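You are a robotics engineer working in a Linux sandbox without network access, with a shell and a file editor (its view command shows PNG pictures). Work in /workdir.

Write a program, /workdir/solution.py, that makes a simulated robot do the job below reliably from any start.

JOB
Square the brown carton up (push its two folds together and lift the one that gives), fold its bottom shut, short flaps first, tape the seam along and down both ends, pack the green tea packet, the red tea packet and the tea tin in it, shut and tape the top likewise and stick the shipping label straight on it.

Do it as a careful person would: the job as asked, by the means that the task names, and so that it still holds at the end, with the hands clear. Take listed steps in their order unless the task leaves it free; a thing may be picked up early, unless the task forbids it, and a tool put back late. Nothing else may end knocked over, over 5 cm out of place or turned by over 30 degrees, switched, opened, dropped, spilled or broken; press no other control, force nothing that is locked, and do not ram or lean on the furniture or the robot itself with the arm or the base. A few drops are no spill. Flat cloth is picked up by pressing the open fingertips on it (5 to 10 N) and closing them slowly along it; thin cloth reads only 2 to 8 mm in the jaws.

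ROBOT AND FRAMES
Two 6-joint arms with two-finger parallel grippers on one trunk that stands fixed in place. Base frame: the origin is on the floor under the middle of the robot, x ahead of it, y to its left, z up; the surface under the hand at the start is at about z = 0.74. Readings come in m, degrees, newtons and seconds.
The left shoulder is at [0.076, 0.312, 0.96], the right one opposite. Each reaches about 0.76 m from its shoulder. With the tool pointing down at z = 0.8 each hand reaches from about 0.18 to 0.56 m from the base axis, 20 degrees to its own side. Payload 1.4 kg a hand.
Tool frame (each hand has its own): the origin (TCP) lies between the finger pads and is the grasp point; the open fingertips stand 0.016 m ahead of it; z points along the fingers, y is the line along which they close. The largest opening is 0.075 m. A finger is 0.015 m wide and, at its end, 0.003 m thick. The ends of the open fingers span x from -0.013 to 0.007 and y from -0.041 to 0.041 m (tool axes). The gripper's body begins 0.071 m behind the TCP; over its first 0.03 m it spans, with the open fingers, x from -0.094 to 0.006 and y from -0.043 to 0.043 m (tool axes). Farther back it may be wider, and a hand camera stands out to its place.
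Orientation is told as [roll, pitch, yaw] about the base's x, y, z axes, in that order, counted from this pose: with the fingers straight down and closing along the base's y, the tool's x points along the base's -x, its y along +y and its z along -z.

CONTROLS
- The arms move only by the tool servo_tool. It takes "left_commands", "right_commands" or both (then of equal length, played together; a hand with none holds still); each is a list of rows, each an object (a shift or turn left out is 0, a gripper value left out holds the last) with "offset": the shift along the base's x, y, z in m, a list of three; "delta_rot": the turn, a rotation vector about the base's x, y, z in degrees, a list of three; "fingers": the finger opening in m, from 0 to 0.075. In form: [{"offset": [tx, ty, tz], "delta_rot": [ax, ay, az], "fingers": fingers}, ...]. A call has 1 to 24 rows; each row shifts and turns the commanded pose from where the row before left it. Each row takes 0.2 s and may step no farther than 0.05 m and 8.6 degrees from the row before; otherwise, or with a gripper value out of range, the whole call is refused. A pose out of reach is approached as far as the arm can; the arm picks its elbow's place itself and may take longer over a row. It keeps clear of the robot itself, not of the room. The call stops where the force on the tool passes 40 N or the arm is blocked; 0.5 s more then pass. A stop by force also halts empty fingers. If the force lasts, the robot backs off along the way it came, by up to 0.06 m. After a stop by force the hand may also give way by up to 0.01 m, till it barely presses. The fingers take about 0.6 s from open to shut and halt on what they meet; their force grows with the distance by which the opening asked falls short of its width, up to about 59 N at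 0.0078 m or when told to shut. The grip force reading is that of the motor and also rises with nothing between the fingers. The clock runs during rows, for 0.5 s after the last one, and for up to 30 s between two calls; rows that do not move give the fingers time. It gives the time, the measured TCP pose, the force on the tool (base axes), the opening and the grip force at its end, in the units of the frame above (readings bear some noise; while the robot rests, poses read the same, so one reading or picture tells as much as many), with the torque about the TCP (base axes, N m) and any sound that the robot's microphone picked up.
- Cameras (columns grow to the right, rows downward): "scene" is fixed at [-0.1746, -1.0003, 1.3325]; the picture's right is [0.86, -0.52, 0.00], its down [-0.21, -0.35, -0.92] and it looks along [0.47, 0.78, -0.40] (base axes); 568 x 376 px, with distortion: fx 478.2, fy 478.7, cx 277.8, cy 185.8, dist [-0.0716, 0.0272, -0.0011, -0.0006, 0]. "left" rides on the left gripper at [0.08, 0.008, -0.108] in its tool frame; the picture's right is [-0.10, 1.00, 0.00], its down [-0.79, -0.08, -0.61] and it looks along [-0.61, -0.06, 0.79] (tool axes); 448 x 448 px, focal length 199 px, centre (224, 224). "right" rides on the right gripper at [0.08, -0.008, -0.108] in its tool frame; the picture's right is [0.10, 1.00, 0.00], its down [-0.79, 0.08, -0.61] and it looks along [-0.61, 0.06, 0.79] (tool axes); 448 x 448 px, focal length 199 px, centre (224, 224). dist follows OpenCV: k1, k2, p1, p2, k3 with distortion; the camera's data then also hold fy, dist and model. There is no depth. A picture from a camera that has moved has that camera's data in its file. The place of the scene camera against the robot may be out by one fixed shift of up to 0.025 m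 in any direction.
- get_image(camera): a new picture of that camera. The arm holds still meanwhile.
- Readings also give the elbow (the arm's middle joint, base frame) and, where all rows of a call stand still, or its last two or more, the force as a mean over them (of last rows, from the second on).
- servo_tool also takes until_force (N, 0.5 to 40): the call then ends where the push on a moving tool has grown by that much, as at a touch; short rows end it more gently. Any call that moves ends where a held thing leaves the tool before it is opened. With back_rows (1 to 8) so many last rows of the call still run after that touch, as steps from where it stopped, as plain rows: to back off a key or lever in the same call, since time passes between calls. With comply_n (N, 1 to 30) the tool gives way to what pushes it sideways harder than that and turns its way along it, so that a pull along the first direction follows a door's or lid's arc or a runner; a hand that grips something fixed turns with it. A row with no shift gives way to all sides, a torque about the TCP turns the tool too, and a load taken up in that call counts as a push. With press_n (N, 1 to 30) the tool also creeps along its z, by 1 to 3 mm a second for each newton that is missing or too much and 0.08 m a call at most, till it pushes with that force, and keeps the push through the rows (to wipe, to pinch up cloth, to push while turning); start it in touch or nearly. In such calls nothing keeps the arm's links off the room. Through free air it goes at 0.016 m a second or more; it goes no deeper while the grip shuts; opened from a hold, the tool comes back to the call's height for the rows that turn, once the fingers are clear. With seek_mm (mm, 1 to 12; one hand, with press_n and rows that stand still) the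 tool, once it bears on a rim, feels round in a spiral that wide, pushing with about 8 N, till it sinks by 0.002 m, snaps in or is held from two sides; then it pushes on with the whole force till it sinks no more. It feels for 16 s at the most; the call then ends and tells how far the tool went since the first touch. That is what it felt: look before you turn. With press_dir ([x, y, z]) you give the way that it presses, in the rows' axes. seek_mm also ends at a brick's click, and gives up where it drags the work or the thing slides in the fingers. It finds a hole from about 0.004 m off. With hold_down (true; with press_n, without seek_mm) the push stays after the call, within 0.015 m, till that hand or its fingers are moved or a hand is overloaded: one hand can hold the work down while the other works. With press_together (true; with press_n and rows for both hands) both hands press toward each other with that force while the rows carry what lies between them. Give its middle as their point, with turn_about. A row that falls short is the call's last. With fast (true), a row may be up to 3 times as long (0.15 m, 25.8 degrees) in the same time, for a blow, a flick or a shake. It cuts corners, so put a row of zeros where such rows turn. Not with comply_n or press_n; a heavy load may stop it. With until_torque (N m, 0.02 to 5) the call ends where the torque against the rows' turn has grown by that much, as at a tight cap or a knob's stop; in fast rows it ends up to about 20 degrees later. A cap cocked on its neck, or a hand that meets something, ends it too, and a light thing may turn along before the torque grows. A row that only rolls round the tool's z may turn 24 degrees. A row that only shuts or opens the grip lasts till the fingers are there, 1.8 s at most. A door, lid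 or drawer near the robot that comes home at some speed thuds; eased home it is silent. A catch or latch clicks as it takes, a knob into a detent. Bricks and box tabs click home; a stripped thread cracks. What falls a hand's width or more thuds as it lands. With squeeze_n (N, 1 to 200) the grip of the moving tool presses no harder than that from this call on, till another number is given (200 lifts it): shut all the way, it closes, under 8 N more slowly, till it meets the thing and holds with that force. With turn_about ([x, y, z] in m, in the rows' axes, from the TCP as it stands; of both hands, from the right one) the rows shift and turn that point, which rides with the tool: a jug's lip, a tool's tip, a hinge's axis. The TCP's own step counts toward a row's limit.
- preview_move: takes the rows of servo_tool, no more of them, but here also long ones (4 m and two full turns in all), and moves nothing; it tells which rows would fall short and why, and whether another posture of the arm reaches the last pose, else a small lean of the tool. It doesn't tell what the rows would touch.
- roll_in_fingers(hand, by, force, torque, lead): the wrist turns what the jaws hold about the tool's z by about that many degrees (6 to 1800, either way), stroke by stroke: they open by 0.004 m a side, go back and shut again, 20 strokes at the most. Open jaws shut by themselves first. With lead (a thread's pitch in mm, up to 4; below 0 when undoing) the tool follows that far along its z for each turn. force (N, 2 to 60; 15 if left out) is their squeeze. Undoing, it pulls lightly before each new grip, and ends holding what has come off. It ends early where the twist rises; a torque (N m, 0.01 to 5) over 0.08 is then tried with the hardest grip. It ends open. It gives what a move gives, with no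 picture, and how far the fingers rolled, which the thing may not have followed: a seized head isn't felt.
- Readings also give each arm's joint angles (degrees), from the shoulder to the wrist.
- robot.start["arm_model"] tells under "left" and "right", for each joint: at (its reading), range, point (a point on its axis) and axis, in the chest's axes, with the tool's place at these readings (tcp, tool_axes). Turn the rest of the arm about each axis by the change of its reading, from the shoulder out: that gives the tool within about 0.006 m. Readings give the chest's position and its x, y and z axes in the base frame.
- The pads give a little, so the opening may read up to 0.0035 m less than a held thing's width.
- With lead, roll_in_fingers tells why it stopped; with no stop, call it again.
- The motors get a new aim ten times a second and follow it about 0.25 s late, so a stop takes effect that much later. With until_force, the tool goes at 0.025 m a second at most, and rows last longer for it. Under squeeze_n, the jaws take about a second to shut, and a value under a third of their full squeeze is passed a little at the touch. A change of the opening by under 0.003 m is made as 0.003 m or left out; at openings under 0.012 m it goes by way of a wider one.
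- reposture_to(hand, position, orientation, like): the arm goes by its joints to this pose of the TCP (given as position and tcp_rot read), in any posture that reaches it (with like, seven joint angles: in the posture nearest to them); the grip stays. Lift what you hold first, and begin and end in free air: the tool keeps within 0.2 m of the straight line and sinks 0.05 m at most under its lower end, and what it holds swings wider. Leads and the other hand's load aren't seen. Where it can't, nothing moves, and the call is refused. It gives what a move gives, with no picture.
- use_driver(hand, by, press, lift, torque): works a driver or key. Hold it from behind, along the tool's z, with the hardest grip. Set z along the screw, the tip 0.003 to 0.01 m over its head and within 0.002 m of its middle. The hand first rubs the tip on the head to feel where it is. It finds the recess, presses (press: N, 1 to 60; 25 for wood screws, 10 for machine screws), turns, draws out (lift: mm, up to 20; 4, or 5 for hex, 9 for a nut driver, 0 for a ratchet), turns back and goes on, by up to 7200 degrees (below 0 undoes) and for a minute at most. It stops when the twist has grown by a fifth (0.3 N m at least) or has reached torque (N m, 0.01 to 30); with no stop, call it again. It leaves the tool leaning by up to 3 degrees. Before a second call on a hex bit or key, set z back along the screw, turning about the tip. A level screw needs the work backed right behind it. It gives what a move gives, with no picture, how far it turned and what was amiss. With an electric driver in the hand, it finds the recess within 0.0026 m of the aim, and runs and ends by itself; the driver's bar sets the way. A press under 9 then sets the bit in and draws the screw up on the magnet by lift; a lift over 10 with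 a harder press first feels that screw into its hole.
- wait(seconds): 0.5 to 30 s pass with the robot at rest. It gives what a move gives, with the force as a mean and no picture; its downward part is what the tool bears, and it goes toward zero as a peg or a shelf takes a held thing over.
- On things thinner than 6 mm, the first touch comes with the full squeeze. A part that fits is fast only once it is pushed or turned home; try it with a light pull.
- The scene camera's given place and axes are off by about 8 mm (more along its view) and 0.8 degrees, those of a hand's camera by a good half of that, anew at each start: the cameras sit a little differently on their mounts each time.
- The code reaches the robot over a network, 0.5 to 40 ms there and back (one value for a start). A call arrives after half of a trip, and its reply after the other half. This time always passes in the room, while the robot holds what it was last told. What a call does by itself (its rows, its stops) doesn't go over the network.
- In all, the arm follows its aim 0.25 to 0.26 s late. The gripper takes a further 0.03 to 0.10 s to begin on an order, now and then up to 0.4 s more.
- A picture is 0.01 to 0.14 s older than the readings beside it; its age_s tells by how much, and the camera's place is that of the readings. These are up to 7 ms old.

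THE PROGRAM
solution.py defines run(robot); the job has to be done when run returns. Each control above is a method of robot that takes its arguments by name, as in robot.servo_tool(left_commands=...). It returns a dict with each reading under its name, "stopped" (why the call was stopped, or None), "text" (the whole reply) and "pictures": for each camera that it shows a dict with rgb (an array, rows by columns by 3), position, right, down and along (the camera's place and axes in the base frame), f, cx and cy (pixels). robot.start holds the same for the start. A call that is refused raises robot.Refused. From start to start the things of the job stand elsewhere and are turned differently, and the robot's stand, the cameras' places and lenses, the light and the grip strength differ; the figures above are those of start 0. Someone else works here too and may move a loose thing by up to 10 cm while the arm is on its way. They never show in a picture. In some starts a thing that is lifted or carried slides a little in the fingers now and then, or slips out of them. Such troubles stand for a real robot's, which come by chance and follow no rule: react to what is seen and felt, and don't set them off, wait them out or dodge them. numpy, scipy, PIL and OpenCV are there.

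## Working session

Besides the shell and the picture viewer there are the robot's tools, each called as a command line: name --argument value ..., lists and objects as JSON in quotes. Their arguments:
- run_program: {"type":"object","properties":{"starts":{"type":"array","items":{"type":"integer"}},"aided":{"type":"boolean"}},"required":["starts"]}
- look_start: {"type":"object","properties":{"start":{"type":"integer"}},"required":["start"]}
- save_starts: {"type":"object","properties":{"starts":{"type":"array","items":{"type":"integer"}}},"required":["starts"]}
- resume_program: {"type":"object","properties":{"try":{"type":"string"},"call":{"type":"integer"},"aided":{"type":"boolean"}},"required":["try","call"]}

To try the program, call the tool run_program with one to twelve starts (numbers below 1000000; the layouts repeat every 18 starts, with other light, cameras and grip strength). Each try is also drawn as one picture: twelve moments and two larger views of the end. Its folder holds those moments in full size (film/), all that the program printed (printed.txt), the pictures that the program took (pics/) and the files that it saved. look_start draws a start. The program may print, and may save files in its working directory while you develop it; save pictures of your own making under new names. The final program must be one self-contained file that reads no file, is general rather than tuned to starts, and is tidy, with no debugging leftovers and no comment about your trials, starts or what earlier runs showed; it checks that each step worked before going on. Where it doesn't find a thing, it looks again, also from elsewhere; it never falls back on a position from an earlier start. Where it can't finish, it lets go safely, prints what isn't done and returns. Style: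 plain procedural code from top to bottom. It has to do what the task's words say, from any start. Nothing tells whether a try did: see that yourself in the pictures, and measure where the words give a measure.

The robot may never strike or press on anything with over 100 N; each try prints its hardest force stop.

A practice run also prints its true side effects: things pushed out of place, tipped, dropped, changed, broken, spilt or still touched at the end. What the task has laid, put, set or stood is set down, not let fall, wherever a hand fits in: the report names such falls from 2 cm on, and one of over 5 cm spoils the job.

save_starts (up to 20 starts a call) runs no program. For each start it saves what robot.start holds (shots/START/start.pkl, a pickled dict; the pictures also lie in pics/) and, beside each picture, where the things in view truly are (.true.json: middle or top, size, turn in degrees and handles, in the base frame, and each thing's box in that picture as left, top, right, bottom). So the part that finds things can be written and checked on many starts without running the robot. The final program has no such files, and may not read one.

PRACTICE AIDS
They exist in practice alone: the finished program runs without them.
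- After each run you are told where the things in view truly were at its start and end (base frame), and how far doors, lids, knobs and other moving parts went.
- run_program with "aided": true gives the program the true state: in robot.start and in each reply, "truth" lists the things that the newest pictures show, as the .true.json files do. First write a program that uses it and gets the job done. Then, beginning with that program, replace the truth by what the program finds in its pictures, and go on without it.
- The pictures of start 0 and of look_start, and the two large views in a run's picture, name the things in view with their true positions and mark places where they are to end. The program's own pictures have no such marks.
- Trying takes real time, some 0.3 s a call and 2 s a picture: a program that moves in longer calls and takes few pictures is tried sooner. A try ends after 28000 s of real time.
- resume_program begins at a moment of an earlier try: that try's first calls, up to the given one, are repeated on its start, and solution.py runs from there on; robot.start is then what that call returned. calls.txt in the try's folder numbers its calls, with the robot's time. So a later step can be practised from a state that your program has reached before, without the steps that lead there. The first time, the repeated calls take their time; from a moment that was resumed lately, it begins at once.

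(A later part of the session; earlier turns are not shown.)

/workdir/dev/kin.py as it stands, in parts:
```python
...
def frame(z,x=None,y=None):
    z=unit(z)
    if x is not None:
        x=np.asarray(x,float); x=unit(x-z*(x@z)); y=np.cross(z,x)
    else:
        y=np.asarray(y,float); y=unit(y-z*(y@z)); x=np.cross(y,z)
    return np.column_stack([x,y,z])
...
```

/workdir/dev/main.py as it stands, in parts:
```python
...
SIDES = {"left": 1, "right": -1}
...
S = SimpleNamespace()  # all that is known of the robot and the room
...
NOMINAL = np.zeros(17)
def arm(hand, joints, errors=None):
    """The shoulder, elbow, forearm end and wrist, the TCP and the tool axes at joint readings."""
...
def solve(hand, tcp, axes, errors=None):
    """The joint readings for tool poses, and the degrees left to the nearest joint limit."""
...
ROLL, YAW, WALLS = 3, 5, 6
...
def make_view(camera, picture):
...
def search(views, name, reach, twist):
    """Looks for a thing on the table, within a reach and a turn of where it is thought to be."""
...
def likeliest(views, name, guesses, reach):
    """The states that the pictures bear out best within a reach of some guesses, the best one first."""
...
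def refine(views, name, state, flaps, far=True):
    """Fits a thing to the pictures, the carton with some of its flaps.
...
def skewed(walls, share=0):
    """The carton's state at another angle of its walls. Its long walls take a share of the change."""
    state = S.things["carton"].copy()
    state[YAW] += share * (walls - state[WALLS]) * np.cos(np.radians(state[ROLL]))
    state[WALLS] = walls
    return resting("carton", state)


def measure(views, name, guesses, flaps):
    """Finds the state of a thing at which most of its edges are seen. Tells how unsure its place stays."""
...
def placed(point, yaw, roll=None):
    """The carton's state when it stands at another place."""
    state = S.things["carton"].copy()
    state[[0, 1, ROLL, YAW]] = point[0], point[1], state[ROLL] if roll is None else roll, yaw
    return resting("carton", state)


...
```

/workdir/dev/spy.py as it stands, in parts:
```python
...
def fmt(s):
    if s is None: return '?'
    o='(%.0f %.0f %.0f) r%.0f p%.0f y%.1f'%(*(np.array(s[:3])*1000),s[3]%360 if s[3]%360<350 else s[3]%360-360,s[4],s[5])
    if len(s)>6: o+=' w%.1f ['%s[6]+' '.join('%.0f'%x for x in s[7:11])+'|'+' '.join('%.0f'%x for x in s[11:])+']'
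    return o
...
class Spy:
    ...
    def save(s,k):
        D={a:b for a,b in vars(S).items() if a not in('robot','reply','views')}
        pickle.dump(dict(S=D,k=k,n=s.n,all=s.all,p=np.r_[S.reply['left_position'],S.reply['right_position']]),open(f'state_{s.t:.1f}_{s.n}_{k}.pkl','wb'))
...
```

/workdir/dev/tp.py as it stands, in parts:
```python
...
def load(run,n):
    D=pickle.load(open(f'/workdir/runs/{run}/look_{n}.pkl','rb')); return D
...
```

```bash
cd /workdir; cp dev/main_084.py solution.py; for s in 147 144; do echo == $s; sed -n '/=== step 2/,$p' runs/085_start$s/log.txt | grep -v "pic " | tail -n +28 | cut -c1-230; done
```

```text
== 147
[129 203s] square_up/crease/park/follow l e=[-1  1  2]/0 F=[ 1 -1 -1] g0 (428 -256 814) r90 p0 y91.0 w109.3 [0 0 0 0|nan 0 0 -0]
[130 206s] square_up/crease/move r e=[ -7 -23  -2]/6 F=[ -2 -12  29] g70 (424 -243 796) r90 p0 y90.9 w135.1 [0 0 0 0|nan 0 0 -0]
[131 232s] square_up/crease/wait (426 -237 796) r90 p0 y90.7 w135.1 [0 0 -0 0|nan 0 -0 -0]
[132 257s] square_up/crease/wait (426 -236 796) r90 p0 y90.7 w135.1 [0 0 -0 0|nan 0 -0 0]
[133 261s] square_up/crease/move r e=[ 0  0 -1]/0 F=[-1  2  1] g70 (429 -268 816) r90 p-0 y91.0 w103.6 [0 0 -0 0|nan 0 -0 0]
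[134 262s] square_up/crease/move r e=[ 3 -5 -2]/1 F=[-4  1 -1] g70 (429 -281 818) r90 p-0 y91.0 w93.5 [0 0 -0 0|nan 0 -0 0]
[135 264s] square_up/crease/park/follow r e=[ 0 -1 -1]/0 F=[ 1 -2  2] g70 (429 -281 818) r90 p0 y91.0 w93.0 [nan 0 -0 0|nan 0 nan 0]
[136 273s] square_up/crease/wait (429 -281 818) r90 p0 y91.0 w93.0 [nan 0 -0 0|nan 0 nan 0]
[137 274s] square_up/look_at_walls/look/wait (429 -281 818) r90 p0 y91.0 w93.0 [nan 0 -0 0|nan 0 nan 0]
[139 274s] ##   look carton 0.6 sr 0.44 (426 -280 818) r90 p0 y91.2 w97.0 [0 0 0 0|0 0 0 0] TRUE (429 -281 818) r90 p0 y91.0 w93.0 [0 0 -0 0|nan 0 nan 0] cpu2
[140 277s]  (429 -281 818) r90 p0 y91.0 w93.0 [0 0 -0 0|nan 0 nan 0]
[140 277s] ## === step 3 turn its bottom up
[141 278s] <lambda>/turn_over/look/wait (429 -281 818) r90 p0 y91.0 w93.0 [0 0 -0 0|nan 0 nan 0]
[143 278s] ##   look carton 0.6 sr 0.43 (426 -278 818) r90 p0 y91.4 w96.3 [0 0 0 0|0 0 0 0] TRUE (429 -281 818) r90 p0 y91.0 w93.0 [0 0 -0 0|nan 0 nan 0] cpu1
[144 284s] _over/carry/approach/travel/follow l e=[-1  1  1]/1 F=[-1  1  2] g0 (429 -281 818) r90 p0 y91.1 w93.0 [0 0 -0 0|nan 0 -0 nan]
[145 287s] _over/carry/approach/travel/follow r e=[ 1 -2 -1]/0 F=[-1  3  0] g0 (429 -281 818) r90 p0 y91.0 w93.0 [nan 0 -0 0|nan 0 -0 0]
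[146 288s] turn_over/carry/approach/look/wait (429 -281 818) r90 p0 y91.0 w93.0 [nan 0 -0 0|nan 0 -0 0]
[149 288s] ##   look carton 0.5 slr 0.43 (427 -275 818) r90 p0 y91.3 w93.8 [0 0 0 0|0 0 0 0] TRUE (429 -281 818) r90 p0 y91.0 w93.0 [nan 0 -0 0|nan 0 -0 0] cpu1
[150 291s] <lambda>/turn_over/carry/move l e=[-3  4 -4]/2 F=[0 2 2] g0 r e=[-5  3 -2]/2 F=[-1  0  2] g0 (429 -281 818) r90 p0 y91.0 w93.0 [0 0 -0 0|nan 0 -0 0]
[151 291s] ambda>/turn_over/carry/settle/move l e=[ 1 -1  3]/1 F=[-1  4  3] g0 r e=[ 3 -1  0]/1 F=[-2  1  0] g0 (429 -281 818) r90 p0 y91.0 w93.0 [0 0 -0 0|nan 0 -0 0]
[152 292s] ambda>/turn_over/carry/settle/move l e=[ 2 -2  4]/1 F=[-2  2  2] g0 r e=[ 2 -1  0]/1 F=[1 0 1] g0 (429 -281 818) r90 p0 y91.0 w93.0 [0 0 -0 0|nan 0 -0 0]
[153 293s] ambda>/turn_over/carry/settle/move l e=[0 0 0]/0 F=[-1  0  1] g0 r e=[-1  1  0]/1 F=[ 2 -2 -1] g0 (429 -281 818) r90 p0 y91.0 w93.0 [0 0 -0 0|nan 0 -0 0]
[154 294s] <lambda>/turn_over/carry/move l e=[2 2 1]/0 F=[-1  6  2] g0 r e=[ 1 -1  1]/1 F=[ 0 -4 -2] g0 (429 -281 819) r90 p-0 y90.5 w92.7 [0 0 -0 0|nan 0 -0 0]
[155 295s] <lambda>/turn_over/carry/move l e=[1 0 1]/1 F=[0 5 2] g0 r e=[0 0 1]/0 F=[-2 -4  2] g0 (429 -281 819) r90 p-0 y90.5 w92.6 [0 0 -0 0|nan 0 -0 0]
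[156 297s] <lambda>/turn_over/carry/move l e=[-3 -1 -5]/1 F=[ 2  0 -2] g0 r e=[ 0 -1 -2]/0 F=[ 1 -7 -2] g0 (435 -252 844) r102 p-0 y91.9 w91.3 [0 0 -0 0|nan 0 -0 0]
[157 299s] <lambda>/turn_over/carry/move l e=[-2 -1 -1]/1 F=[ 3  0 -2] g0 r e=[ 0 -1  0]/0 F=[ 0 -5 -2] g0 (443 -222 874) r119 p-2 y91.3 w91.2 [0 0 -0 0|nan 0 -0 0]
[158 302s] <lambda>/turn_over/carry/move l e=[-1 -1 -2]/0 F=[ 1  2 -3] g0 r e=[-1  0  2]/0 F=[ 0 -3 -2] g0 (432 -193 893) r161 p-2 y87.1 w93.1 [0 0 -0 0|nan 0 -0 0]
[159 305s] <lambda>/turn_over/carry/move l e=[ 4 -2  2]/1 F=[-5  7 -2] g0 r e=[1 0 0]/0 F=[-4 -3 -1] g0 (411 -192 895) r200 p-1 y85.0 w96.9 [0 0 -0 0|nan 0 -0 0]
[160 308s] <lambda>/turn_over/carry/move l e=[ 0 -2  1]/0 F=[-5  7 -1] g0 r e=[-1  1  0]/0 F=[-4 -2 -2] g0 (420 -192 892) r181 p-2 y85.5 w96.0 [0 0 -0 0|nan 0 -0 0]
[161 309s] <lambda>/turn_over/carry/move l e=[-2 -1  1]/1 F=[0 4 3] g0 r e=[-1  1  0]/0 F=[-1 -4  3] g0 (419 -192 867) r180 p-1 y85.5 w95.6 [0 0 -0 0|nan 0 -0 0]
[162 310s] <lambda>/turn_over/carry/move l e=[ 1 -1 -3]/0 F=[ 3 -4 -2] g0 r e=[-1 -1 -2]/1 F=[-3  2 -1] g0 (419 -194 866) r180 p-0 y85.3 w94.9 [0 0 -0 0|nan nan -0 0]
[163 312s] <lambda>/turn_over/carry/move l e=[ 1 -1 -1]/1 F=[ 4 -2  0] g0 r e=[ 0 -1 -2]/1 F=[ 3 -2  2] g0 (419 -194 866) r180 p-0 y85.3 w94.9 [0 0 -0 0|nan nan -0 0]
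[164 313s] <lambda>/turn_over/look/wait (419 -194 866) r180 p-0 y85.3 w94.9 [0 0 -0 0|nan nan -0 0]
[167 313s] ##   look carton 0.5 slr 0.49 (417 -188 865) r180 p0 y86.0 w94.5 [0 0 0 0|0 0 0 0] TRUE (420 -194 866) r180 p0 y85.3 w94.9 [0 0 -0 0|0 nan -0 0] cpu1
[168 315s] <lambda>/turn_over/bring/look/wait (420 -194 866) r180 p0 y85.3 w94.9 [0 0 -0 0|0 nan -0 0]
[171 315s] ##   look carton 0.5 slr 0.53 (416 -189 865) r180 p0 y86.1 w94.9 [0 0 0 0|0 0 0 0] TRUE (420 -194 866) r180 p0 y85.3 w94.9 [0 0 -0 0|0 nan -0 0] cpu1
[172 317s]  (420 -194 866) r180 p0 y85.3 w94.9 [0 0 -0 0|0 nan -0 0]
[173 317s] ## end (420 -194 866) r180 p0 y85.3 w94.9 [0 0 -0 0|0 nan -0 0]
== 144
[123 205s] square_up/crease/park/follow l e=[1 1 1]/0 F=[2 0 0] g0 (437 -163 812) r90 p-0 y91.9 w113.9 [0 0 0 0|nan 0 0 0]
[124 208s] square_up/crease/move r e=[ -5 -19  -5]/4 F=[ -2 -11  29] g70 (435 -139 796) r90 p0 y91.6 w135.1 [0 0 0 0|nan 0 0 0]
[125 234s] square_up/crease/wait (435 -135 796) r90 p0 y91.3 w135.1 [0 0 -0 0|nan 0 -0 0]
[126 259s] square_up/crease/wait (436 -134 796) r90 p0 y91.2 w135.1 [0 0 -0 0|nan 0 -0 0]
[127 263s] square_up/crease/move r e=[-2  0 -2]/1 F=[-2  0  0] g70 (437 -168 816) r90 p-0 y91.3 w103.3 [0 0 -0 0|nan 0 -0 0]
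[128 264s] square_up/crease/move r e=[ 2 -3 -3]/1 F=[ 0  0 -1] g70 (437 -181 818) r90 p0 y91.2 w93.6 [0 0 -0 0|nan 0 -0 0]
[129 266s] square_up/crease/park/follow r e=[-1  0  0]/0 F=[ 1 -1  1] g70 (437 -181 818) r90 p0 y91.3 w93.1 [0 0 -0 0|nan 0 nan 0]
[130 275s] square_up/crease/wait (437 -181 818) r90 p0 y91.3 w93.1 [0 0 -0 0|nan 0 nan 0]
[131 276s] square_up/look_at_walls/look/wait (437 -181 818) r90 p0 y91.3 w93.1 [0 0 -0 0|nan 0 nan 0]
[133 276s] ##   look carton 0.7 sr 0.48 (428 -182 818) r90 p0 y91.1 w92.1 [0 0 0 0|0 0 0 0] TRUE (437 -181 818) r90 p0 y91.3 w93.1 [0 0 -0 0|nan 0 nan 0] cpu2
[134 279s]  (437 -181 818) r90 p0 y91.3 w93.1 [0 0 -0 0|nan 0 nan 0]
[134 279s] ## === step 3 turn its bottom up
[135 280s] <lambda>/turn_over/look/wait (437 -181 818) r90 p0 y91.3 w93.1 [0 0 -0 0|nan 0 nan 0]
[137 280s] ##   look carton 0.7 sr 0.53 (429 -181 818) r90 p0 y90.9 w93.1 [0 0 0 0|0 0 0 0] TRUE (437 -181 818) r90 p0 y91.3 w93.1 [0 0 -0 0|nan 0 nan 0] cpu1
[138 286s] _over/carry/approach/travel/follow l e=[-2  0 -1]/1 F=[0 1 2] g0 (437 -181 818) r90 p0 y91.2 w93.1 [0 0 -0 0|0 0 -0 nan]
[139 288s] _over/carry/approach/travel/follow r e=[ 0 -1  0]/0 F=[-1 -1  2] g0 (437 -181 818) r90 p0 y91.2 w93.1 [0 0 -0 0|nan 0 -0 0]
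[140 289s] turn_over/carry/approach/look/wait (437 -181 818) r90 p0 y91.2 w93.1 [0 0 -0 0|nan 0 -0 0]
[143 289s] ##   look carton 0.5 slr 0.59 (430 -181 818) r90 p0 y91.0 w93.1 [0 0 0 0|0 0 0 0] TRUE (437 -181 818) r90 p0 y91.2 w93.1 [0 0 -0 0|nan 0 -0 0] cpu1
[144 292s] <lambda>/turn_over/carry/move l e=[-2  2 -3]/1 F=[1 0 3] g0 r e=[-5  0 -2]/1 F=[ 0 -1  2] g0 (437 -181 818) r90 p0 y91.3 w93.1 [0 0 -0 0|0 0 -0 0]
[145 293s] ambda>/turn_over/carry/settle/move l e=[0 0 2]/1 F=[0 1 1] g0 r e=[2 2 1]/1 F=[ 1 -2 -1] g0 (437 -181 818) r90 p0 y91.3 w93.1 [0 0 -0 0|0 0 -0 0]
[146 294s] ambda>/turn_over/carry/settle/move l e=[1 0 0]/0 F=[-2  2  2] g0 r e=[0 2 1]/0 F=[ 1 -1 -1] g0 (437 -181 818) r90 p0 y91.3 w93.1 [0 0 -0 0|0 0 -0 0]
[147 295s] ambda>/turn_over/carry/settle/move l e=[ 1 -2  1]/0 F=[-1  1  1] g0 r e=[ 1 -1  0]/0 F=[-2  1 -1] g0 (437 -181 818) r90 p0 y91.3 w93.1 [0 0 -0 0|0 0 -0 0]
[148 296s] <lambda>/turn_over/carry/move l e=[ 2 -2  2]/0 F=[-2  4  1] g0 r e=[ 0 -4 -1]/2 F=[ 2 -3 -2] g0 (438 -184 819) r90 p-0 y91.6 w90.7 [0 0 -0 0|0 0 -0 0]
[149 297s] <lambda>/turn_over/carry/move l e=[ 0 -4  2]/1 F=[-2  6  1] g0 r e=[ 1 -3  0]/1 F=[-2 -2  1] g0 (438 -185 819) r90 p0 y91.7 w90.0 [0 0 -0 0|0 0 -0 0]
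[150 299s] <lambda>/turn_over/carry/move l e=[-2 -2 -3]/1 F=[ 2  2 -4] g0 r e=[ 0 -1 -1]/1 F=[ 0 -5 -3] g0 (444 -153 845) r103 p0 y92.8 w89.3 [0 0 -0 0|0 nan -0 0]
[151 301s] <lambda>/turn_over/carry/move l e=[-2 -2 -3]/0 F=[ 2  2 -2] g0 r e=[ 0 -1  2]/0 F=[ 0 -5 -2] g0 (448 -125 873) r121 p-0 y93.3 w89.1 [0 0 -0 0|0 nan -0 0]
[152 303s] <lambda>/turn_over/carry/move l e=[ 0 -2 -1]/1 F=[-1  4 -4] g0 r e=[ 0 -2  1]/0 F=[ 0 -4 -3] g0 (435 -97 894) r163 p-0 y90.5 w89.7 [0 0 -0 0|0 nan -0 0]
[153 307s] <lambda>/turn_over/carry/move l e=[ 3 -1  1]/1 F=[-6  6 -1] g0 r e=[ 1 -1  0]/1 F=[-4 -3 -2] g0 (409 -98 898) r206 p-0 y89.2 w90.9 [0 0 -0 0|0 nan -0 0]
[154 309s] <lambda>/turn_over/carry/move l e=[ 0 -2  1]/1 F=[-5  5 -2] g0 r e=[ 1 -2  0]/1 F=[-4 -3 -1] g0 (419 -98 894) r187 p-1 y89.9 w90.9 [0 0 -0 0|0 nan -0 0]
[155 311s] <lambda>/turn_over/carry/move l e=[-4 -2  0]/1 F=[1 5 2] g0 r e=[-1 -1  0]/1 F=[ 0 -4  1] g0 (420 -98 867) r180 p0 y90.3 w90.9 [0 0 -0 0|0 nan -0 0]
[156 312s] <lambda>/turn_over/carry/move l e=[ 0 -1 -1]/0 F=[ 4 -2 -1] g0 r e=[-1 -2 -1]/1 F=[-4  1 -1] g0 (421 -98 866) r180 p-0 y90.2 w90.9 [0 0 -0 0|0 nan -0 0]
[157 314s] <lambda>/turn_over/carry/move l e=[-1 -1 -2]/1 F=[ 3 -2  2] g0 r e=[-1 -3 -1]/1 F=[3 0 1] g0 (421 -98 866) r180 p-0 y90.2 w90.9 [0 0 -0 0|nan nan -0 0]
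[158 315s] <lambda>/turn_over/look/wait (421 -98 866) r180 p-0 y90.2 w90.9 [0 0 -0 0|nan nan -0 0]
[161 315s] ##   look carton 0.5 slr 0.49 (415 -96 865) r180 p0 y89.8 w91.2 [0 0 0 0|0 0 0 0] TRUE (421 -98 866) r180 p-0 y90.3 w90.9 [0 0 -0 0|0 nan -0 0] cpu1
[162 317s] <lambda>/turn_over/bring/look/wait (421 -98 866) r180 p-0 y90.3 w90.9 [0 0 -0 0|0 nan -0 0]
[165 317s] ##   look carton 0.5 slr 0.50 (414 -96 865) r180 p0 y89.9 w91.1 [0 0 0 0|0 0 0 0] TRUE (421 -98 866) r180 p-0 y90.3 w90.9 [0 0 -0 0|0 nan -0 0] cpu1
[166 319s]  (421 -98 866) r180 p-0 y90.3 w90.9 [0 0 -0 0|0 nan -0 0]
[167 319s] ## end (421 -98 866) r180 p-0 y90.3 w90.9 [0 0 -0 0|0 nan -0 0]
```

```bash
cd /workdir; cat src/3_vision.py | head -230; grep -n "^def \|^NOMINAL" src/1_base.py
```

```text
# ---------------------------------------------------------------- pictures

def camera_pose(view, calibration):
    errors = calibration[SLOTS[view.camera]]
    if view.camera == "scene":
        return view.given[0] + errors[:3], turn(errors[3:]) @ view.given[1]
    _, tcp, axes = arm(view.camera, view.joints, errors)
    place, frame = S.mount[view.camera]
    return tcp + axes @ (place + errors[11:14]), axes @ turn(errors[14:]) @ frame


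def place_camera(view):
    """Sets a picture's eye and axes from the calibration and the picture's own small error."""
    eye, axes = camera_pose(view, S.calibration)
    view.eye, view.axes = eye + view.error[:3], turn(view.error[3:]) @ axes


def camera_slopes(view):
    """How the camera's place and turn change with the calibration."""
    eye, axes = camera_pose(view, S.calibration)
    slopes = np.zeros((6, 40))
    for k in range(40)[SLOTS[view.camera]]:
        moved, turned = camera_pose(view, S.calibration + 1e-4 * np.eye(40)[k])
        slopes[:, k] = np.r_[moved - eye, turn_between(axes, turned)] / 1e-4
    return slopes


def project(view, points):
    local = (points - view.eye) @ view.axes
    depth = np.maximum(local[..., 2], 0.01)
    x, y, lens = local[..., 0] / depth, local[..., 1] / depth, view.lens
    if lens.get("dist") is not None:
        k1, k2, p1, p2, k3 = lens["dist"]
        square = np.minimum(x * x + y * y, 2)
        scale = 1 + square * (k1 + square * (k2 + square * k3))
        x, y = (x * scale + 2 * p1 * x * y + p2 * (square + 2 * x * x), y * scale + p1 * (square + 2 * y * y) + 2 * p2 * x * y)
    return np.stack([lens["f"] * x + lens["cx"] - 0.5, lens.get("fy", lens["f"]) * y + lens["cy"] - 0.5], -1)


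def pixel(image, places, *layer):
    x = np.clip(places[..., 0] + 0.5, 0, image.shape[1] - 1).astype(int)
    y = np.clip(places[..., 1] + 0.5, 0, image.shape[0] - 1).astype(int)
    return image[(y, x) + layer]


def mask_robot(view):
    """Marks the part of a picture that shows neither arm."""
    free = np.zeros(view.rgb.shape[:2], np.uint8)
    free[4:-4, 4:-4] = 1
    for hand, (joints, opening) in view.arms.items():
        if hand == view.camera:
            _, tcp, axes = arm(hand, joints)
            finger = np.array([(0.009, -0.002, 0.019), (0.009, 0.006, 0.019), (-0.011, -0.002, 0.019), (0.012, 0.026, -0.052),
                               (0.012, 0.026, -0.07), (0.012, -0.002, -0.07), (-0.07, -0.002, -0.07)]) + opening / 2 * Y
            for side in (-1, 1):
                cv2.fillConvexPoly(free, cv2.convexHull(project(view, tcp + finger * [1, side, 1] @ axes.T).astype(np.int32)), 0)
            continue
        balls = arm_balls(hand, joints, opening)
        balls = np.vstack([balls[:HAND_BALLS], balls[-LINK_BALLS:], [np.r_[FEET[hand] - k * Z, 0.05] for k in (-0.03, 0.02, 0.08)]])
        for ball, place in zip(balls, project(view, balls[:, :3])):
            depth = (ball[:3] - view.eye) @ view.axes[:, 2]
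            if depth > 0.04:
                cv2.circle(free, (int(place[0]), int(place[1])), int(view.lens["f"] * (ball[3] + 0.006) / depth), 0, -1)
    view.free = free > 0


def make_view(camera, picture):
    rgb = picture["rgb"] if camera == "scene" else picture["rgb"][:290]
    shade = np.log(cv2.GaussianBlur(rgb.astype(np.float32), (0, 0), 0.7) + 12)
    grey = shade.mean(2, keepdims=True)
    axes = Rotation.from_matrix(np.array([picture[k] for k in ("right", "down", "along")]).T).as_matrix()
    view = SimpleNamespace(camera=camera, rgb=rgb, lens=picture, given=(np.array(picture["position"]), axes),
                           shade=0.7 * grey + 2 * (shade - grey), error=np.zeros(6), maps={},
                           arms={hand: (read_joints(hand), S.reply[hand + "_finger_gap"]) for hand in SIDES})
    if camera != "scene":
        tcp, tool = reading(camera)
        place, frame = S.mount.setdefault(camera, (tool.T @ (view.given[0] - tcp), tool.T @ axes))
        view.joints = solve(camera, view.given[0] - axes @ frame.T @ place, axes @ frame.T, NOMINAL)[0]
    place_camera(view)
    mask_robot(view)
    return view


def snap(camera):
    return make_view(camera, S.robot.get_image(camera=camera)["pictures"][camera])


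def in_field(hand, points):
    """Whether a hand's camera points at one of these points."""
    eye, axes = camera_pose(SimpleNamespace(camera=hand, joints=read_joints(hand)), S.calibration)
    x, y, z = ((points - eye) @ axes).T
    return np.any((np.abs(x) < 1.2 * z) & (y > -1.2 * z) & (y < 0.4 * z))


def ramp(value, low, high):
    return np.clip((value - low) / (high - low), 0, 1)


def colour_map(view, colour):
    """How well each pixel fits a colour, from 0 to 1."""
    if colour not in view.maps:
        hue, depth, light = cv2.split(cv2.cvtColor(cv2.blur(view.rgb.astype(np.float32) / 255, (3, 3)), cv2.COLOR_RGB2HSV))
        if colour == "black":
            fits = ramp(light, 0.45, 0.3) * ramp(depth, 0.6, 0.45)
        elif colour == "white":
            fits = ramp(light, 0.45, 0.65) * ramp(depth, 0.25, 0.15)
        else:
            middle, width, least = {"card": (32, 12, 0.3), "tape": (30, 12, 0.6), "yellow": (53, 10, 0.42),
                                    "red": (0, 14, 0.35), "green": (130, 35, 0.3)}[colour]
            fits = ramp(np.abs(wrap(hue - middle)), width + 4, width - 4) * ramp(depth, least - 0.08, least + 0.08) * ramp(light, 0.1, 0.2)
            if colour in ("red", "green"):  # the white print on the packets counts too
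                fits = np.maximum(fits, binary_fill_holes(fits > 0.3) & (fits <= 0.3))
        view.maps[colour] = fits.astype(np.float16)
    return view.maps[colour]


def edge_map(view, blur):
    """How near each pixel is to an edge, from 0 to 255, for eight directions of the edge."""
    if blur not in view.maps:
        across, down = (cv2.Sobel(view.shade, cv2.CV_32F, k, 1 - k, scale=0.25) for k in (1, 0))
        rise = [np.linalg.norm(swing(down, -across, 22.5 * k), axis=2).astype(np.float32) for k in range(8)]
        reach = np.ones((int(blur) // 2 * 2 + 1,) * 2, np.uint8)
        edges = [(255 * ramp(rise[k] - 2 * rise[k - 4], 0.03, 0.13)).astype(np.uint8) for k in range(8)]
        view.maps[blur] = np.dstack([cv2.GaussianBlur(cv2.dilate(edge, reach), (0, 0), blur / 2) for edge in edges])
    return view.maps[blur]


def normals(view, points, directions):
    places = project(view, points)
    return places, unit((project(view, points + 0.001 * directions) - places)[..., ::-1] * [-1, 1] + 1e-9)


def edge_steps(view, places, normal, reach):
    """The picture's contrast along each normal, at every half pixel within reach."""
    steps = np.arange(-reach - 1, reach + 1.1, 0.5)
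    line = places[:, None] + steps[:, None] * normal[:, None]
    shade = sum(cv2.remap(view.shade, (line + k * normal[:, None, ::-1] * [1, -1]).astype(np.float32), None,
                          cv2.INTER_LINEAR, borderMode=cv2.BORDER_REPLICATE) for k in (-1.5, 0, 1.5)) / 3
    return steps[2:-2], np.linalg.norm(shade[:, 4:] - shade[:, :-4], axis=2)


def match_edges(view, points, directions, reach):
    """The pixels from each point to the picture's edge, their weights, and pixels per m moved."""
    places, normal = normals(view, points, directions)
    steps, contrast = edge_steps(view, places, normal, reach + 1)
    before, middle, after = contrast[:, :-2], contrast[:, 1:-1], contrast[:, 2:]
    merit = (middle >= before) * (middle > after) * np.minimum(middle, 0.25) * np.exp(-1.4 * (steps[1:-1] / reach) ** 2)
    best = np.arange(len(points)), merit.argmax(1)
    miss = steps[1:-1][best[1]] + np.clip((after - before)[best] / ((2 * middle - before - after)[best] + 1e-9), -1, 1) / 4
    weight = ramp(middle[best], 0.04, 0.12) * (merit[best] > 0) / (1 + (miss / (0.35 * reach)) ** 2)
    slopes = np.stack([((project(view, points + 1e-4 * axis) - places) * normal).sum(1) / 1e-4 for axis in EYE], 1)
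    return miss, weight, slopes


def in_sight(view, points, solids):
    sight = pixel(view.free, project(view, points))
    sight[sight] = ~hidden(view.eye, points[sight], solids + ROBOT_BODY)
    return sight


# ---------------------------------------------------------------- finding things

def features(view, solids, blockers, most=120):
    """The edge points that a picture should show, and points inside the solids by colour."""
    points, directions = outline(solids)
    shown = np.flatnonzero(~hidden(view.eye, points, solids + blockers))
    shown = shown[::len(shown) // most + 1]
    patches = {}
    for s in solids:
        if s.colour:
            inner = s.centre + (rim(s.half, s.round)[:, :3] * 0.75) @ s.axes.T
            patches[s.colour] = np.vstack([patches.get(s.colour, inner[:0]), inner[~hidden(view.eye, inner, blockers + [b for b in solids if b.colour != s.colour])]])
    return points[shown], directions[shown], {colour: p[::len(p) * 3 // most + 1] for colour, p in patches.items() if len(p)}


def evidence(view, feature, pivot, moves, blur):
    """How well a picture bears each move (shift and turn about a pivot) of the features out."""
    points, directions, patches = feature
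    turns = np.swapaxes(turn(moves[:, 3:]), 1, 2).astype(np.float32)
    shifts = (pivot + moves[:, None, :3]).astype(np.float32)
    places, normal = normals(view, (points - pivot) @ turns + shifts, directions @ turns)
    direction = np.round(heading(normal) / 22.5 - 4).astype(int) % 8
    score = ((pixel(edge_map(view, blur), places, direction) / 255 - 0.25) * pixel(view.free, places)).sum(1) / max(len(points), 40)
    for colour, inner in patches.items():
        places = project(view, (inner - pivot) @ turns + shifts)
        score += ((pixel(colour_map(view, colour), places) - 0.45) * pixel(view.free, places)).sum(1) / max(len(inner), 15) / len(patches)
    return score


def anneal(score, moves, fine):
    """The best move: tries the given ones, then ever closer round the best of them."""
    random = np.random.default_rng(0)
    for blur, scale, keep in ((8, 4, 24), (6, 2, 12), (4, 1, 6), (2, 0.5, 3), (2, 0, 1)):
        scores = np.concatenate([score(part, blur) for part in np.array_split(moves, len(moves) // 500 + 1)])
        best = moves[np.argsort(-scores)[:keep]]
        moves = np.vstack([best, np.repeat(best, 12 + 120 // keep, 0) + scale * fine * random.normal(size=(keep * (12 + 120 // keep), 6))])
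    return best[0], scores.max()


def search(views, name, reach, twist):
    """Looks for a thing on the table, within a reach and a turn of where it is thought to be."""
    state = S.things[name]
    blockers = all_solids([name]) + ROBOT_BODY if np.max(reach) < 0.05 else []
    shown = [(view, features(view, solids_of(name), blockers)) for view in views]
    moves = np.random.default_rng(0).uniform(-1, 1, (int(300 + 12000 * np.max(reach)), 6)) * np.r_[reach * np.ones(2), 0, 0, 0, twist]
    moves[0] = 0
    move, score = anneal(lambda moves, blur: sum(evidence(view, feature, state[:3], moves, blur) for view, feature in shown),
                         moves, np.array([0.0025, 0.0025, 0, 0, 0, min(twist / 4, 2)]))
    state[:6] += move
    return score


def align(view, slack=0):
    """Turns and shifts a picture's camera till the known things fit; they may be off by `slack`."""
    view.error = np.zeros(6)
    place_camera(view)
    slopes = camera_slopes(view)
    spread = slopes @ np.linalg.inv(S.information) @ slopes.T + np.diag(PICTURE_DOUBT ** 2 + [slack ** 2, slack ** 2, 0, 0, 0, 0])
    shown = [features(view, solids_of(name), all_solids([name]), 70) for name in S.things]
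    moves = np.random.default_rng(0).multivariate_normal(np.zeros(6), spread, 1500)
    view.error = -anneal(lambda moves, blur: sum(evidence(view, feature, view.eye, moves, blur) for feature in shown),
                         moves, np.minimum(np.sqrt(np.diag(spread)) / 4, [0.0015] * 3 + [0.3] * 3))[0]
    place_camera(view)
    mask_robot(view)


PICTURE_DOUBT = np.array([0.0012] * 3 + [0.22] * 3)


def fit(views, doubts, reaches=(4, 3, 3, 2, 2), learn=False):
36:def unit(vector):
40:def turn(vector):
48:def turn_between(start, end):
53:def apply(axes, vector):
57:def swing(first, second, angle):
62:def heading(vector):
66:def wrap(angle, period=360):
70:def pointing(tilt, toward, roll):
75:def leaning(along, sideways, ahead, twist):
80:def box(low, high, colour=None):
85:def corners(solids):
90:def clearance(balls, solids):
102:def ball_gap(first, second):
123:NOMINAL = np.zeros(17)
126:def arm(hand, joints, errors=None):
141:def solve(hand, tcp, axes, errors=None):
164:def tool_at(hand, joints):
171:def joints_for(hand, points, axes):
176:def reading(hand):
181:def read_joints(hand):
185:def where(hand):
193:def hand_balls(opening):
203:def arm_balls(hand, joints, opening=None):
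219:def arms_gap(first, second):
```

```bash
cd /workdir; cat > dev/q147.py <<'E'
import sys; sys.path.insert(0,'/workdir/dev')
from spy import *
from PIL import Image
D=pickle.load(open(sorted(glob.glob('runs/085_start147/state_*_4.pkl'))[0],'rb')); vars(S).update(D['S'])
R='runs/084_start147/pics/'
def views(n):
    pics={}
    for k,c in enumerate(('scene','left','right')):
        p=json.load(open(R+'%03d_%s.json'%(n+k,c))); p['rgb']=np.array(Image.open(R+'%03d_%s.png'%(n+k,c)).convert('RGB')); pics[c]=p
    J={}
    for h in SIDES:
        p=pics[h]; axes=Rotation.from_matrix(np.array([p[k] for k in ("right","down","along")]).T).as_matrix(); place,frame=S.mount[h]
        J[h]=solve(h,np.array(p['position'])-axes@frame.T@place,axes@frame.T,NOMINAL)[0]
    M.read_joints=lambda h:J[h]; M.reading=lambda h:arm(h,J[h],NOMINAL)[1:]
    S.reply={'left_finger_gap':0,'right_finger_gap':0}
    return [make_view(c,p) for c,p in pics.items()]
f=M.fit
def fit2(v,d,*a,**k):
    r=f(v,d,*a,**k); print('     fit %.2f'%r[0]['carton'],fmt(S.things['carton'])); return r
M.fit=fit2
if __name__=='__main__':
    S.things['carton'][WALLS]=94; S.things['carton']=placed(S.spot,90,180); st=S.things['carton']
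    for n,g in ((186,[placed(st,90,a) for a in (180,90)]),(190,()),(196,()),(212,'g'),(218,())):
        V=views(n)
        if g=='g': st=S.things['carton']; g=[placed(st,st[YAW],a) for a in (180,90)]
        print(n,'prog',measure(V,'carton',g,()),fmt(S.things['carton'])); keep=S.things['carton'].copy()
        G=[]
        for w in range(55,125,7):
            for y in (-25,0,25):
                s=skewed(w); s[YAW]+=y; G.append(s)
        best=likeliest(V,'carton',G,(0.03,0.03))[:2]
        for b in best: refine(V,'carton',b,(),False)
        S.things['carton']=keep
E
time python dev/q147.py
```

```text
     fit 0.47 (413 -190 867) r180 p0 y77.4 w95.7 [0 0 0 0|0 0 0 0]
186 prog 0.0004159841206388235 (413 -190 865) r180 p0 y77.4 w95.7 [0 0 0 0|0 0 0 0]
     fit 0.49 (413 -190 867) r180 p0 y77.3 w96.3 [0 0 0 0|0 0 0 0]
     fit 0.50 (412 -190 867) r180 p0 y77.3 w96.3 [0 0 0 0|0 0 0 0]
     fit 0.48 (412 -190 867) r180 p0 y77.4 w96.1 [0 0 0 0|0 0 0 0]
190 prog 0.000416982217045831 (412 -190 865) r180 p0 y77.4 w96.1 [0 0 0 0|0 0 0 0]
     fit 0.50 (412 -190 867) r180 p0 y77.4 w96.2 [0 0 0 0|0 0 0 0]
     fit 0.51 (412 -190 867) r180 p0 y77.3 w96.0 [0 0 0 0|0 0 0 0]
     fit 0.50 (412 -191 867) r180 p0 y77.4 w96.5 [0 0 0 0|0 0 0 0]
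196 prog 0.00047900579586337034 (412 -191 865) r180 p0 y77.4 w96.5 [0 0 0 0|0 0 0 0]
     fit 0.54 (412 -190 867) r180 p0 y77.3 w96.2 [0 0 0 0|0 0 0 0]
     fit 0.55 (412 -190 867) r180 p0 y77.4 w96.2 [0 0 0 0|0 0 0 0]
     fit 0.33 (420 -172 866) r180 p0 y91.1 w94.4 [0 0 0 0|0 0 0 0]
     fit 0.33 (419 -170 867) r180 p0 y91.1 w97.0 [0 0 0 0|0 0 0 0]
     fit 0.53 (420 -187 867) r180 p0 y90.9 w84.5 [0 0 0 0|0 0 0 0]
212 prog 0.0005011762910278414 (420 -187 865) r180 p0 y90.9 w84.5 [0 0 0 0|0 0 0 0]
     fit 0.53 (419 -187 867) r180 p0 y91.0 w84.6 [0 0 0 0|0 0 0 0]
     fit 0.53 (420 -187 867) r180 p0 y90.9 w84.5 [0 0 0 0|0 0 0 0]
     fit 0.53 (420 -187 867) r180 p0 y90.8 w84.4 [0 0 0 0|0 0 0 0]
218 prog 0.0004526791458512264 (420 -187 865) r180 p0 y90.8 w84.4 [0 0 0 0|0 0 0 0]
     fit 0.53 (420 -187 867) r180 p0 y91.0 w84.3 [0 0 0 0|0 0 0 0]
     fit 0.49 (420 -188 868) r180 p0 y91.9 w85.3 [0 0 0 0|0 0 0 0]
real	0m26.845s
user	0m29.960s
sys	0m0.348s
```

```bash
cd /workdir; sed -n 172,226p runs/084_start147/calls.txt | awk '{printf "%s:%s:%s ",$1,$2,substr($4,1,3)}'; echo; python - <<'E'
import glob,re
for d in sorted(glob.glob('/workdir/runs/0[5-8]*')):
    try: L=open(d+'/log.txt').read().split('\n')
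    except: continue
    i=[k for k,l in enumerate(L) if '=== step 4' in l]
    if not i: continue
    j=[k for k,l in enumerate(L) if '=== step 5' in l] or [len(L)]
    seg=L[i[0]:j[0]]
    looks=[re.search(r'y([\d.-]+) w([\d.]+).*TRUE.*y([\d.-]+) w([\d.]+) (\[[^|]*)',l) for l in seg if 'look carton' in l]
    print(d[-12:],' | '.join('est y%s w%s true y%s w%s %s'%m.groups() for m in looks if m)[:200],'TROUBLE' if any('PRINT' in l for l in seg) else '')
E
python - <<'E'
from PIL import Image
r='/workdir/runs/084_start147/pics/'
ns=['218_scene','240_scene','248_scene']
out=Image.new('RGB',(568*3,376+448))
for i,n in enumerate(ns):
    out.paste(Image.open(r+n+'.png').convert('RGB'),(568*i,0))
for i,n in enumerate(['220_right','241_left','242_right']):
    out.paste(Image.open(r+n+'.png').convert('RGB'),(568*i,376))
out.save('/tmp/a.png')
E
```

```text
172:320.4:get 173:320.4:get 174:323.0:ser 175:323.9:ser 176:324.6:ser 177:325.3:ser 178:326.4:ser 179:327.4:ser 180:328.3:ser 181:329.2:ser 182:330.2:ser 183:330.9:ser 184:332.2:ser 185:333.6:ser 186:334.6:wai 187:334.6:get 188:334.6:get 189:334.7:get 190:344.6:ser 191:347.5:ser 192:348.6:wai 193:348.6:get 194:348.6:get 195:348.6:get 196:350.6:ser 197:351.4:ser 198:352.3:ser 199:353.0:ser 200:354.0:ser 201:354.9:ser 202:355.8:ser 203:356.9:ser 204:357.9:ser 205:358.8:ser 206:359.7:ser 207:360.7:ser 208:361.8:ser 209:362.5:ser 210:363.4:ser 211:378.9:wai 212:382.8:ser 213:383.9:wai 214:383.9:get 215:383.9:get 216:383.9:get 217:389.2:wai 218:389.2:get 219:389.3:get 220:389.3:get 221:393.5:wai 222:393.5:get 223:393.6:get 224:393.6:get 225:401.5:ser 226:405.8:ser 
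s/053_start4 est y87.5 w93.3 true y87.3 w92.9 [0 0 0 0 | est y90.1 w88.9 true y89.6 w87.4 [-1 -1 69 88 
s/054_start0 est y91.4 w86.9 true y92.0 w87.0 [0 0 -0 0 | est y91.6 w86.9 true y92.0 w87.4 [-1 -1 79 83 
s/054_start1 est y92.7 w89.1 true y93.1 w87.1 [0 0 0 0 | est y92.3 w87.3 true y93.1 w87.1 [0 0 0 0 | est y91.9 w87.2 true y92.8 w87.5 [-1 -1 81 79 
s/054_start5 est y92.1 w87.2 true y92.2 w87.3 [0 0 -0 0 | est y92.1 w87.5 true y92.0 w87.4 [-0 0 80 81 
s/054_start6 est y91.6 w87.5 true y91.7 w87.6 [0 0 -0 0 | est y93.3 w88.1 true y93.0 w88.4 [-1 -0 80 80 
/062_start18 est y93.7 w85.9 true y93.6 w85.7 [0 0 -0 0 | est y93.6 w87.6 true y93.7 w87.4 [-2 -2 82 78 
/062_start21 est y91.8 w87.6 true y91.4 w87.5 [0 0 -0 0 | est y92.0 w87.6 true y91.3 w87.5 [0 0 82 80 
/062_start25 est y91.2 w85.3 true y91.5 w85.1 [0 0 -0 0 | est y91.1 w87.5 true y91.0 w87.4 [-2 -1 83 79 
/062_start28 est y93.2 w85.6 true y94.2 w85.6 [0 0 -0 0 | est y93.0 w87.4 true y94.2 w87.4 [-2 -2 82 80 
/062_start31 est y92.5 w86.4 true y93.1 w86.1 [0 0 -0 0 | est y92.5 w87.6 true y93.0 w87.4 [-2 -1 82 79 
/062_start32 est y91.5 w88.0 true y90.8 w88.1 [0 0 -0 0 | est y91.9 w88.1 true y91.2 w87.8 [0 0 80 81 
/062_start34 est y106.0 w81.1 true y106.1 w71.0 [0 0 -0 0 | est y106.4 w77.2 true y106.1 w71.0 [0 0 -0 0 | est y111.6 w77.8 true y153.9 w35.5 [-25 -0 1 1 | est y154.1 w77.9 true y153.9 w35.5 [-25 -0 1 1 | est y153 TROUBLE
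/064_start36 est y90.8 w87.1 true y90.9 w87.3 [0 0 -0 0 | est y91.1 w87.4 true y91.2 w87.4 [-2 -1 81 80 
/064_start38 est y93.5 w86.7 true y94.3 w86.7 [0 0 -0 0 | est y93.6 w87.5 true y94.5 w87.4 [-2 -2 82 80 
/064_start39 est y87.4 w89.0 true y87.1 w88.8 [0 0 0 -0 | est y87.7 w88.7 true y87.3 w88.7 [0 0 81 80 
/064_start40 est y89.6 w89.5 true y89.5 w89.8 [0 0 -0 0 | est y90.5 w88.5 true y90.2 w88.5 [0 0 66 80 
/064_start43 est y93.0 w85.7 true y92.8 w85.3 [0 0 -0 0 | est y93.0 w87.1 true y93.0 w87.4 [-2 -1 82 79 
/064_start45 est y92.4 w90.8 true y93.5 w90.5 [0 0 -0 -0 | est y93.9 w89.7 true y95.1 w89.2 [0 0 81 81 
/064_start46 est y92.4 w87.5 true y93.7 w87.5 [0 0 -0 0 | est y92.5 w87.5 true y93.8 w87.4 [-0 0 81 81 
/064_start48 est y92.7 w90.5 true y92.5 w90.2 [0 0 0 -0 | est y92.7 w89.4 true y92.4 w89.0 [0 0 82 79 
/064_start49 est y90.2 w90.0 true y90.5 w89.9 [0 0 0 -1 | est y90.7 w89.3 true y90.8 w89.1 [0 0 82 80 
/064_start50 est y92.5 w86.7 true y92.1 w86.6 [0 0 -0 0 | est y92.3 w87.5 true y92.0 w87.4 [-2 -2 80 80 
/064_start53 est y94.6 w90.0 true y95.3 w89.9 [0 0 -0 -0 | est y96.0 w87.9 true y96.1 w87.7 [0 0 80 81 
/072_start54 est y92.0 w86.7 true y91.7 w86.9 [0 0 0 0 | est y91.9 w87.4 true y91.7 w87.4 [-2 -1 82 79 
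/072_start55 est y90.4 w89.9 true y91.2 w89.9 [0 0 0 -0 | est y90.6 w90.1 true y91.1 w90.0 [0 0 80 79 
/072_start56 est y90.6 w89.3 true y91.2 w89.5 [0 0 -0 -0 | est y90.6 w89.3 true y91.4 w89.3 [0 0 82 80 
/072_start57 est y90.5 w89.3 true y90.0 w89.2 [0 0 -0 0 | est y90.6 w89.4 true y90.1 w89.1 [0 0 79 80 
/072_start58 est y93.2 w87.5 true y93.0 w87.5 [0 0 -1 1 | est y93.7 w87.5 true y93.7 w87.4 [-0 0 70 79 
/072_start59 est y89.8 w90.5 true y89.6 w90.5 [0 0 -0 0 | est y89.9 w90.4 true y89.9 w90.2 [0 0 82 80 
/072_start60 est y89.1 w90.8 true y89.2 w90.8 [0 0 -0 0 | est y90.6 w90.4 true y90.8 w90.0 [0 0 81 80 
/072_start61 est y91.9 w87.1 true y92.3 w87.3 [0 0 -0 0 | est y92.1 w87.3 true y92.2 w87.4 [-1 -1 83 81 
/072_start62 est y90.9 w90.5 true y91.7 w90.5 [0 0 -0 0 | est y90.6 w89.7 true y91.5 w89.7 [0 0 80 80 
/072_start63 est y87.7 w92.9 true y88.1 w92.7 [0 0 0 -0 | est y88.2 w92.4 true y88.7 w92.0 [0 0 81 81 
/072_start67 est y90.8 w88.0 true y91.5 w87.9 [0 0 -1 -0 | est y91.2 w87.8 true y91.7 w87.8 [0 0 81 78 
/076_start74 est y90.9 w89.4 true y91.5 w89.3 [0 0 -0 1 | est y91.0 w89.3 true y91.7 w89.2 [0 0 81 79 
/076_start76 est y90.5 w87.0 true y90.1 w87.0 [-1 0 -1 -1 | est y91.5 w87.7 true y91.2 w87.4 [-1 -1 69 80 
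/076_start77 est y90.9 w88.6 true y91.2 w88.7 [0 0 -0 -1 | est y91.9 w88.2 true y92.0 w88.0 [0 0 82 81 
/076_start81 est y88.4 w91.2 true y88.7 w91.2 [0 0 -0 0 | est y88.4 w90.9 true y89.0 w90.9 [0 0 77 80 
/076_start82 est y91.6 w87.4 true y92.3 w87.5 [0 0 -0 0 | est y92.0 w87.2 true y92.6 w87.4 [-1 -1 80 80 
/076_start83 est y90.8 w89.3 true y90.4 w89.3 [0 0 -0 0 | est y91.4 w89.1 true y91.2 w89.1 [0 0 82 80 
/076_start84 est y90.5 w88.5 true y89.9 w88.5 [0 0 -1 1 | est y90.8 w88.0 true y90.3 w87.8 [0 0 82 79 
/076_start85 est y89.4 w90.7 true y89.8 w90.5 [0 0 -0 0 | est y89.7 w90.5 true y90.2 w90.3 [0 0 81 79 
/076_start86 est y88.4 w92.1 true y88.1 w92.3 [0 0 -0 0 | est y88.8 w91.3 true y88.5 w91.3 [0 0 81 82 
/076_start87 est y91.2 w89.3 true y90.8 w89.2 [0 0 -0 0 | est y91.4 w88.8 true y91.1 w88.6 [0 0 80 80 
/076_start88 est y91.3 w86.9 true y91.4 w87.0 [1 0 -0 -0 | est y91.3 w87.4 true y91.5 w87.4 [-2 -2 81 80 
/076_start89 est y89.4 w88.9 true y90.1 w89.4 [0 0 -0 0 | est y89.6 w88.9 true y90.1 w88.9 [0 0 81 80 
079_start100 est y92.2 w87.6 true y93.0 w87.7 [0 0 -0 0 | est y91.9 w87.6 true y92.8 w87.7 [0 0 80 82 
079_start101 est y91.4 w89.9 true y91.4 w89.2 [0 0 -0 0 | est y92.2 w89.5 true y91.9 w89.1 [0 0 82 80 
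079_start103 est y90.4 w89.8 true y90.5 w89.7 [0 0 -0 0 | est y90.4 w89.7 true y90.6 w89.6 [0 0 81 79 
/079_start90 est y89.6 w91.1 true y89.7 w91.0 [0 0 -0 0 | est y89.7 w90.7 true y89.8 w90.6 [0 0 80 80 
/079_start91 est y89.7 w90.4 true y90.3 w90.4 [0 0 0 0 | est y89.4 w90.4 true y90.1 w90.3 [0 0 80 79 
/079_start93 est y88.0 w95.2 true y87.8 w94.9 [0 0 -0 0 | est y88.1 w92.8 true y87.8 w92.4 [-2 -2 82 79 
/079_start95 est y91.0 w89.4 true y91.3 w89.1 [0 0 -0 0 | est y91.2 w89.0 true y91.2 w88.9 [0 0 82 80 
/079_start96 est y88.6 w90.8 true y88.7 w90.3 [0 0 -0 0 | est y90.0 w88.9 true y89.5 w88.7 [0 0 80 80 
/079_start97 est y91.0 w93.9 true y91.1 w93.5 [0 0 -0 0 | est y91.3 w92.2 true y91.5 w91.8 [0 0 81 80 
/079_start98 est y92.0 w90.6 true y92.4 w90.5 [0 0 -0 0 | est y91.6 w90.2 true y92.3 w90.1 [0 0 82 80 
/079_start99 est y88.6 w91.3 true y89.2 w91.2 [0 0 0 -0 | est y89.7 w90.5 true y90.5 w90.3 [0 0 80 81 
081_start112 est y88.4 w92.8 true y88.0 w92.6 [0 0 -0 0 | est y89.2 w92.0 true y88.6 w91.8 [0 0 70 81 
081_start126 est y90.2 w89.9 true y90.3 w89.6 [0 0 -0 0 | est y90.6 w88.9 true y90.9 w88.6 [0 0 80 81 
081_start127 est y89.7 w90.0 true y90.3 w89.9 [0 0 0 -0 | est y88.7 w90.5 true y89.5 w90.4 [0 0 80 80 
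081_start129 est y89.8 w88.5 true y89.5 w88.8 [0 0 -1 1 | est y90.1 w88.6 true y89.8 w88.6 [0 0 82 80 
081_start130 est y90.5 w85.9 true y90.6 w85.6 [-1 0 -1 1 | est y91.8 w87.5 true y91.9 w87.4 [-1 -1 69 80 
081_start131 est y91.5 w88.9 true y91.1 w89.2 [0 0 -0 0 | est y91.6 w89.1 true y91.7 w89.0 [0 0 82 81 
081_start132 est y88.9 w90.4 true y88.6 w90.3 [0 0 -0 0 | est y90.5 w89.1 true y90.0 w88.6 [0 0 81 81 
081_start133 est y90.2 w90.5 true y90.3 w90.6 [0 0 -0 0 | est y90.0 w89.4 true y90.6 w89.3 [0 0 82 81 
081_start134 est y93.6 w85.7 true y94.3 w85.7 [0 0 -0 0 | est y93.3 w87.4 true y94.1 w87.4 [-2 -1 81 80 
081_start136 est y92.5 w87.2 true y93.1 w86.9 [0 0 -0 0 | est y91.6 w88.1 true y92.2 w88.1 [0 0 80 81 
081_start139 est y90.0 w89.5 true y90.4 w89.7 [0 0 -0 0 | est y90.0 w89.6 true y90.5 w89.6 [0 0 81 80 
081_start140 est y89.4 w90.6 true y89.2 w90.5 [0 0 -0 0 | est y89.5 w90.7 true y89.3 w90.5 [0 0 81 81 
```

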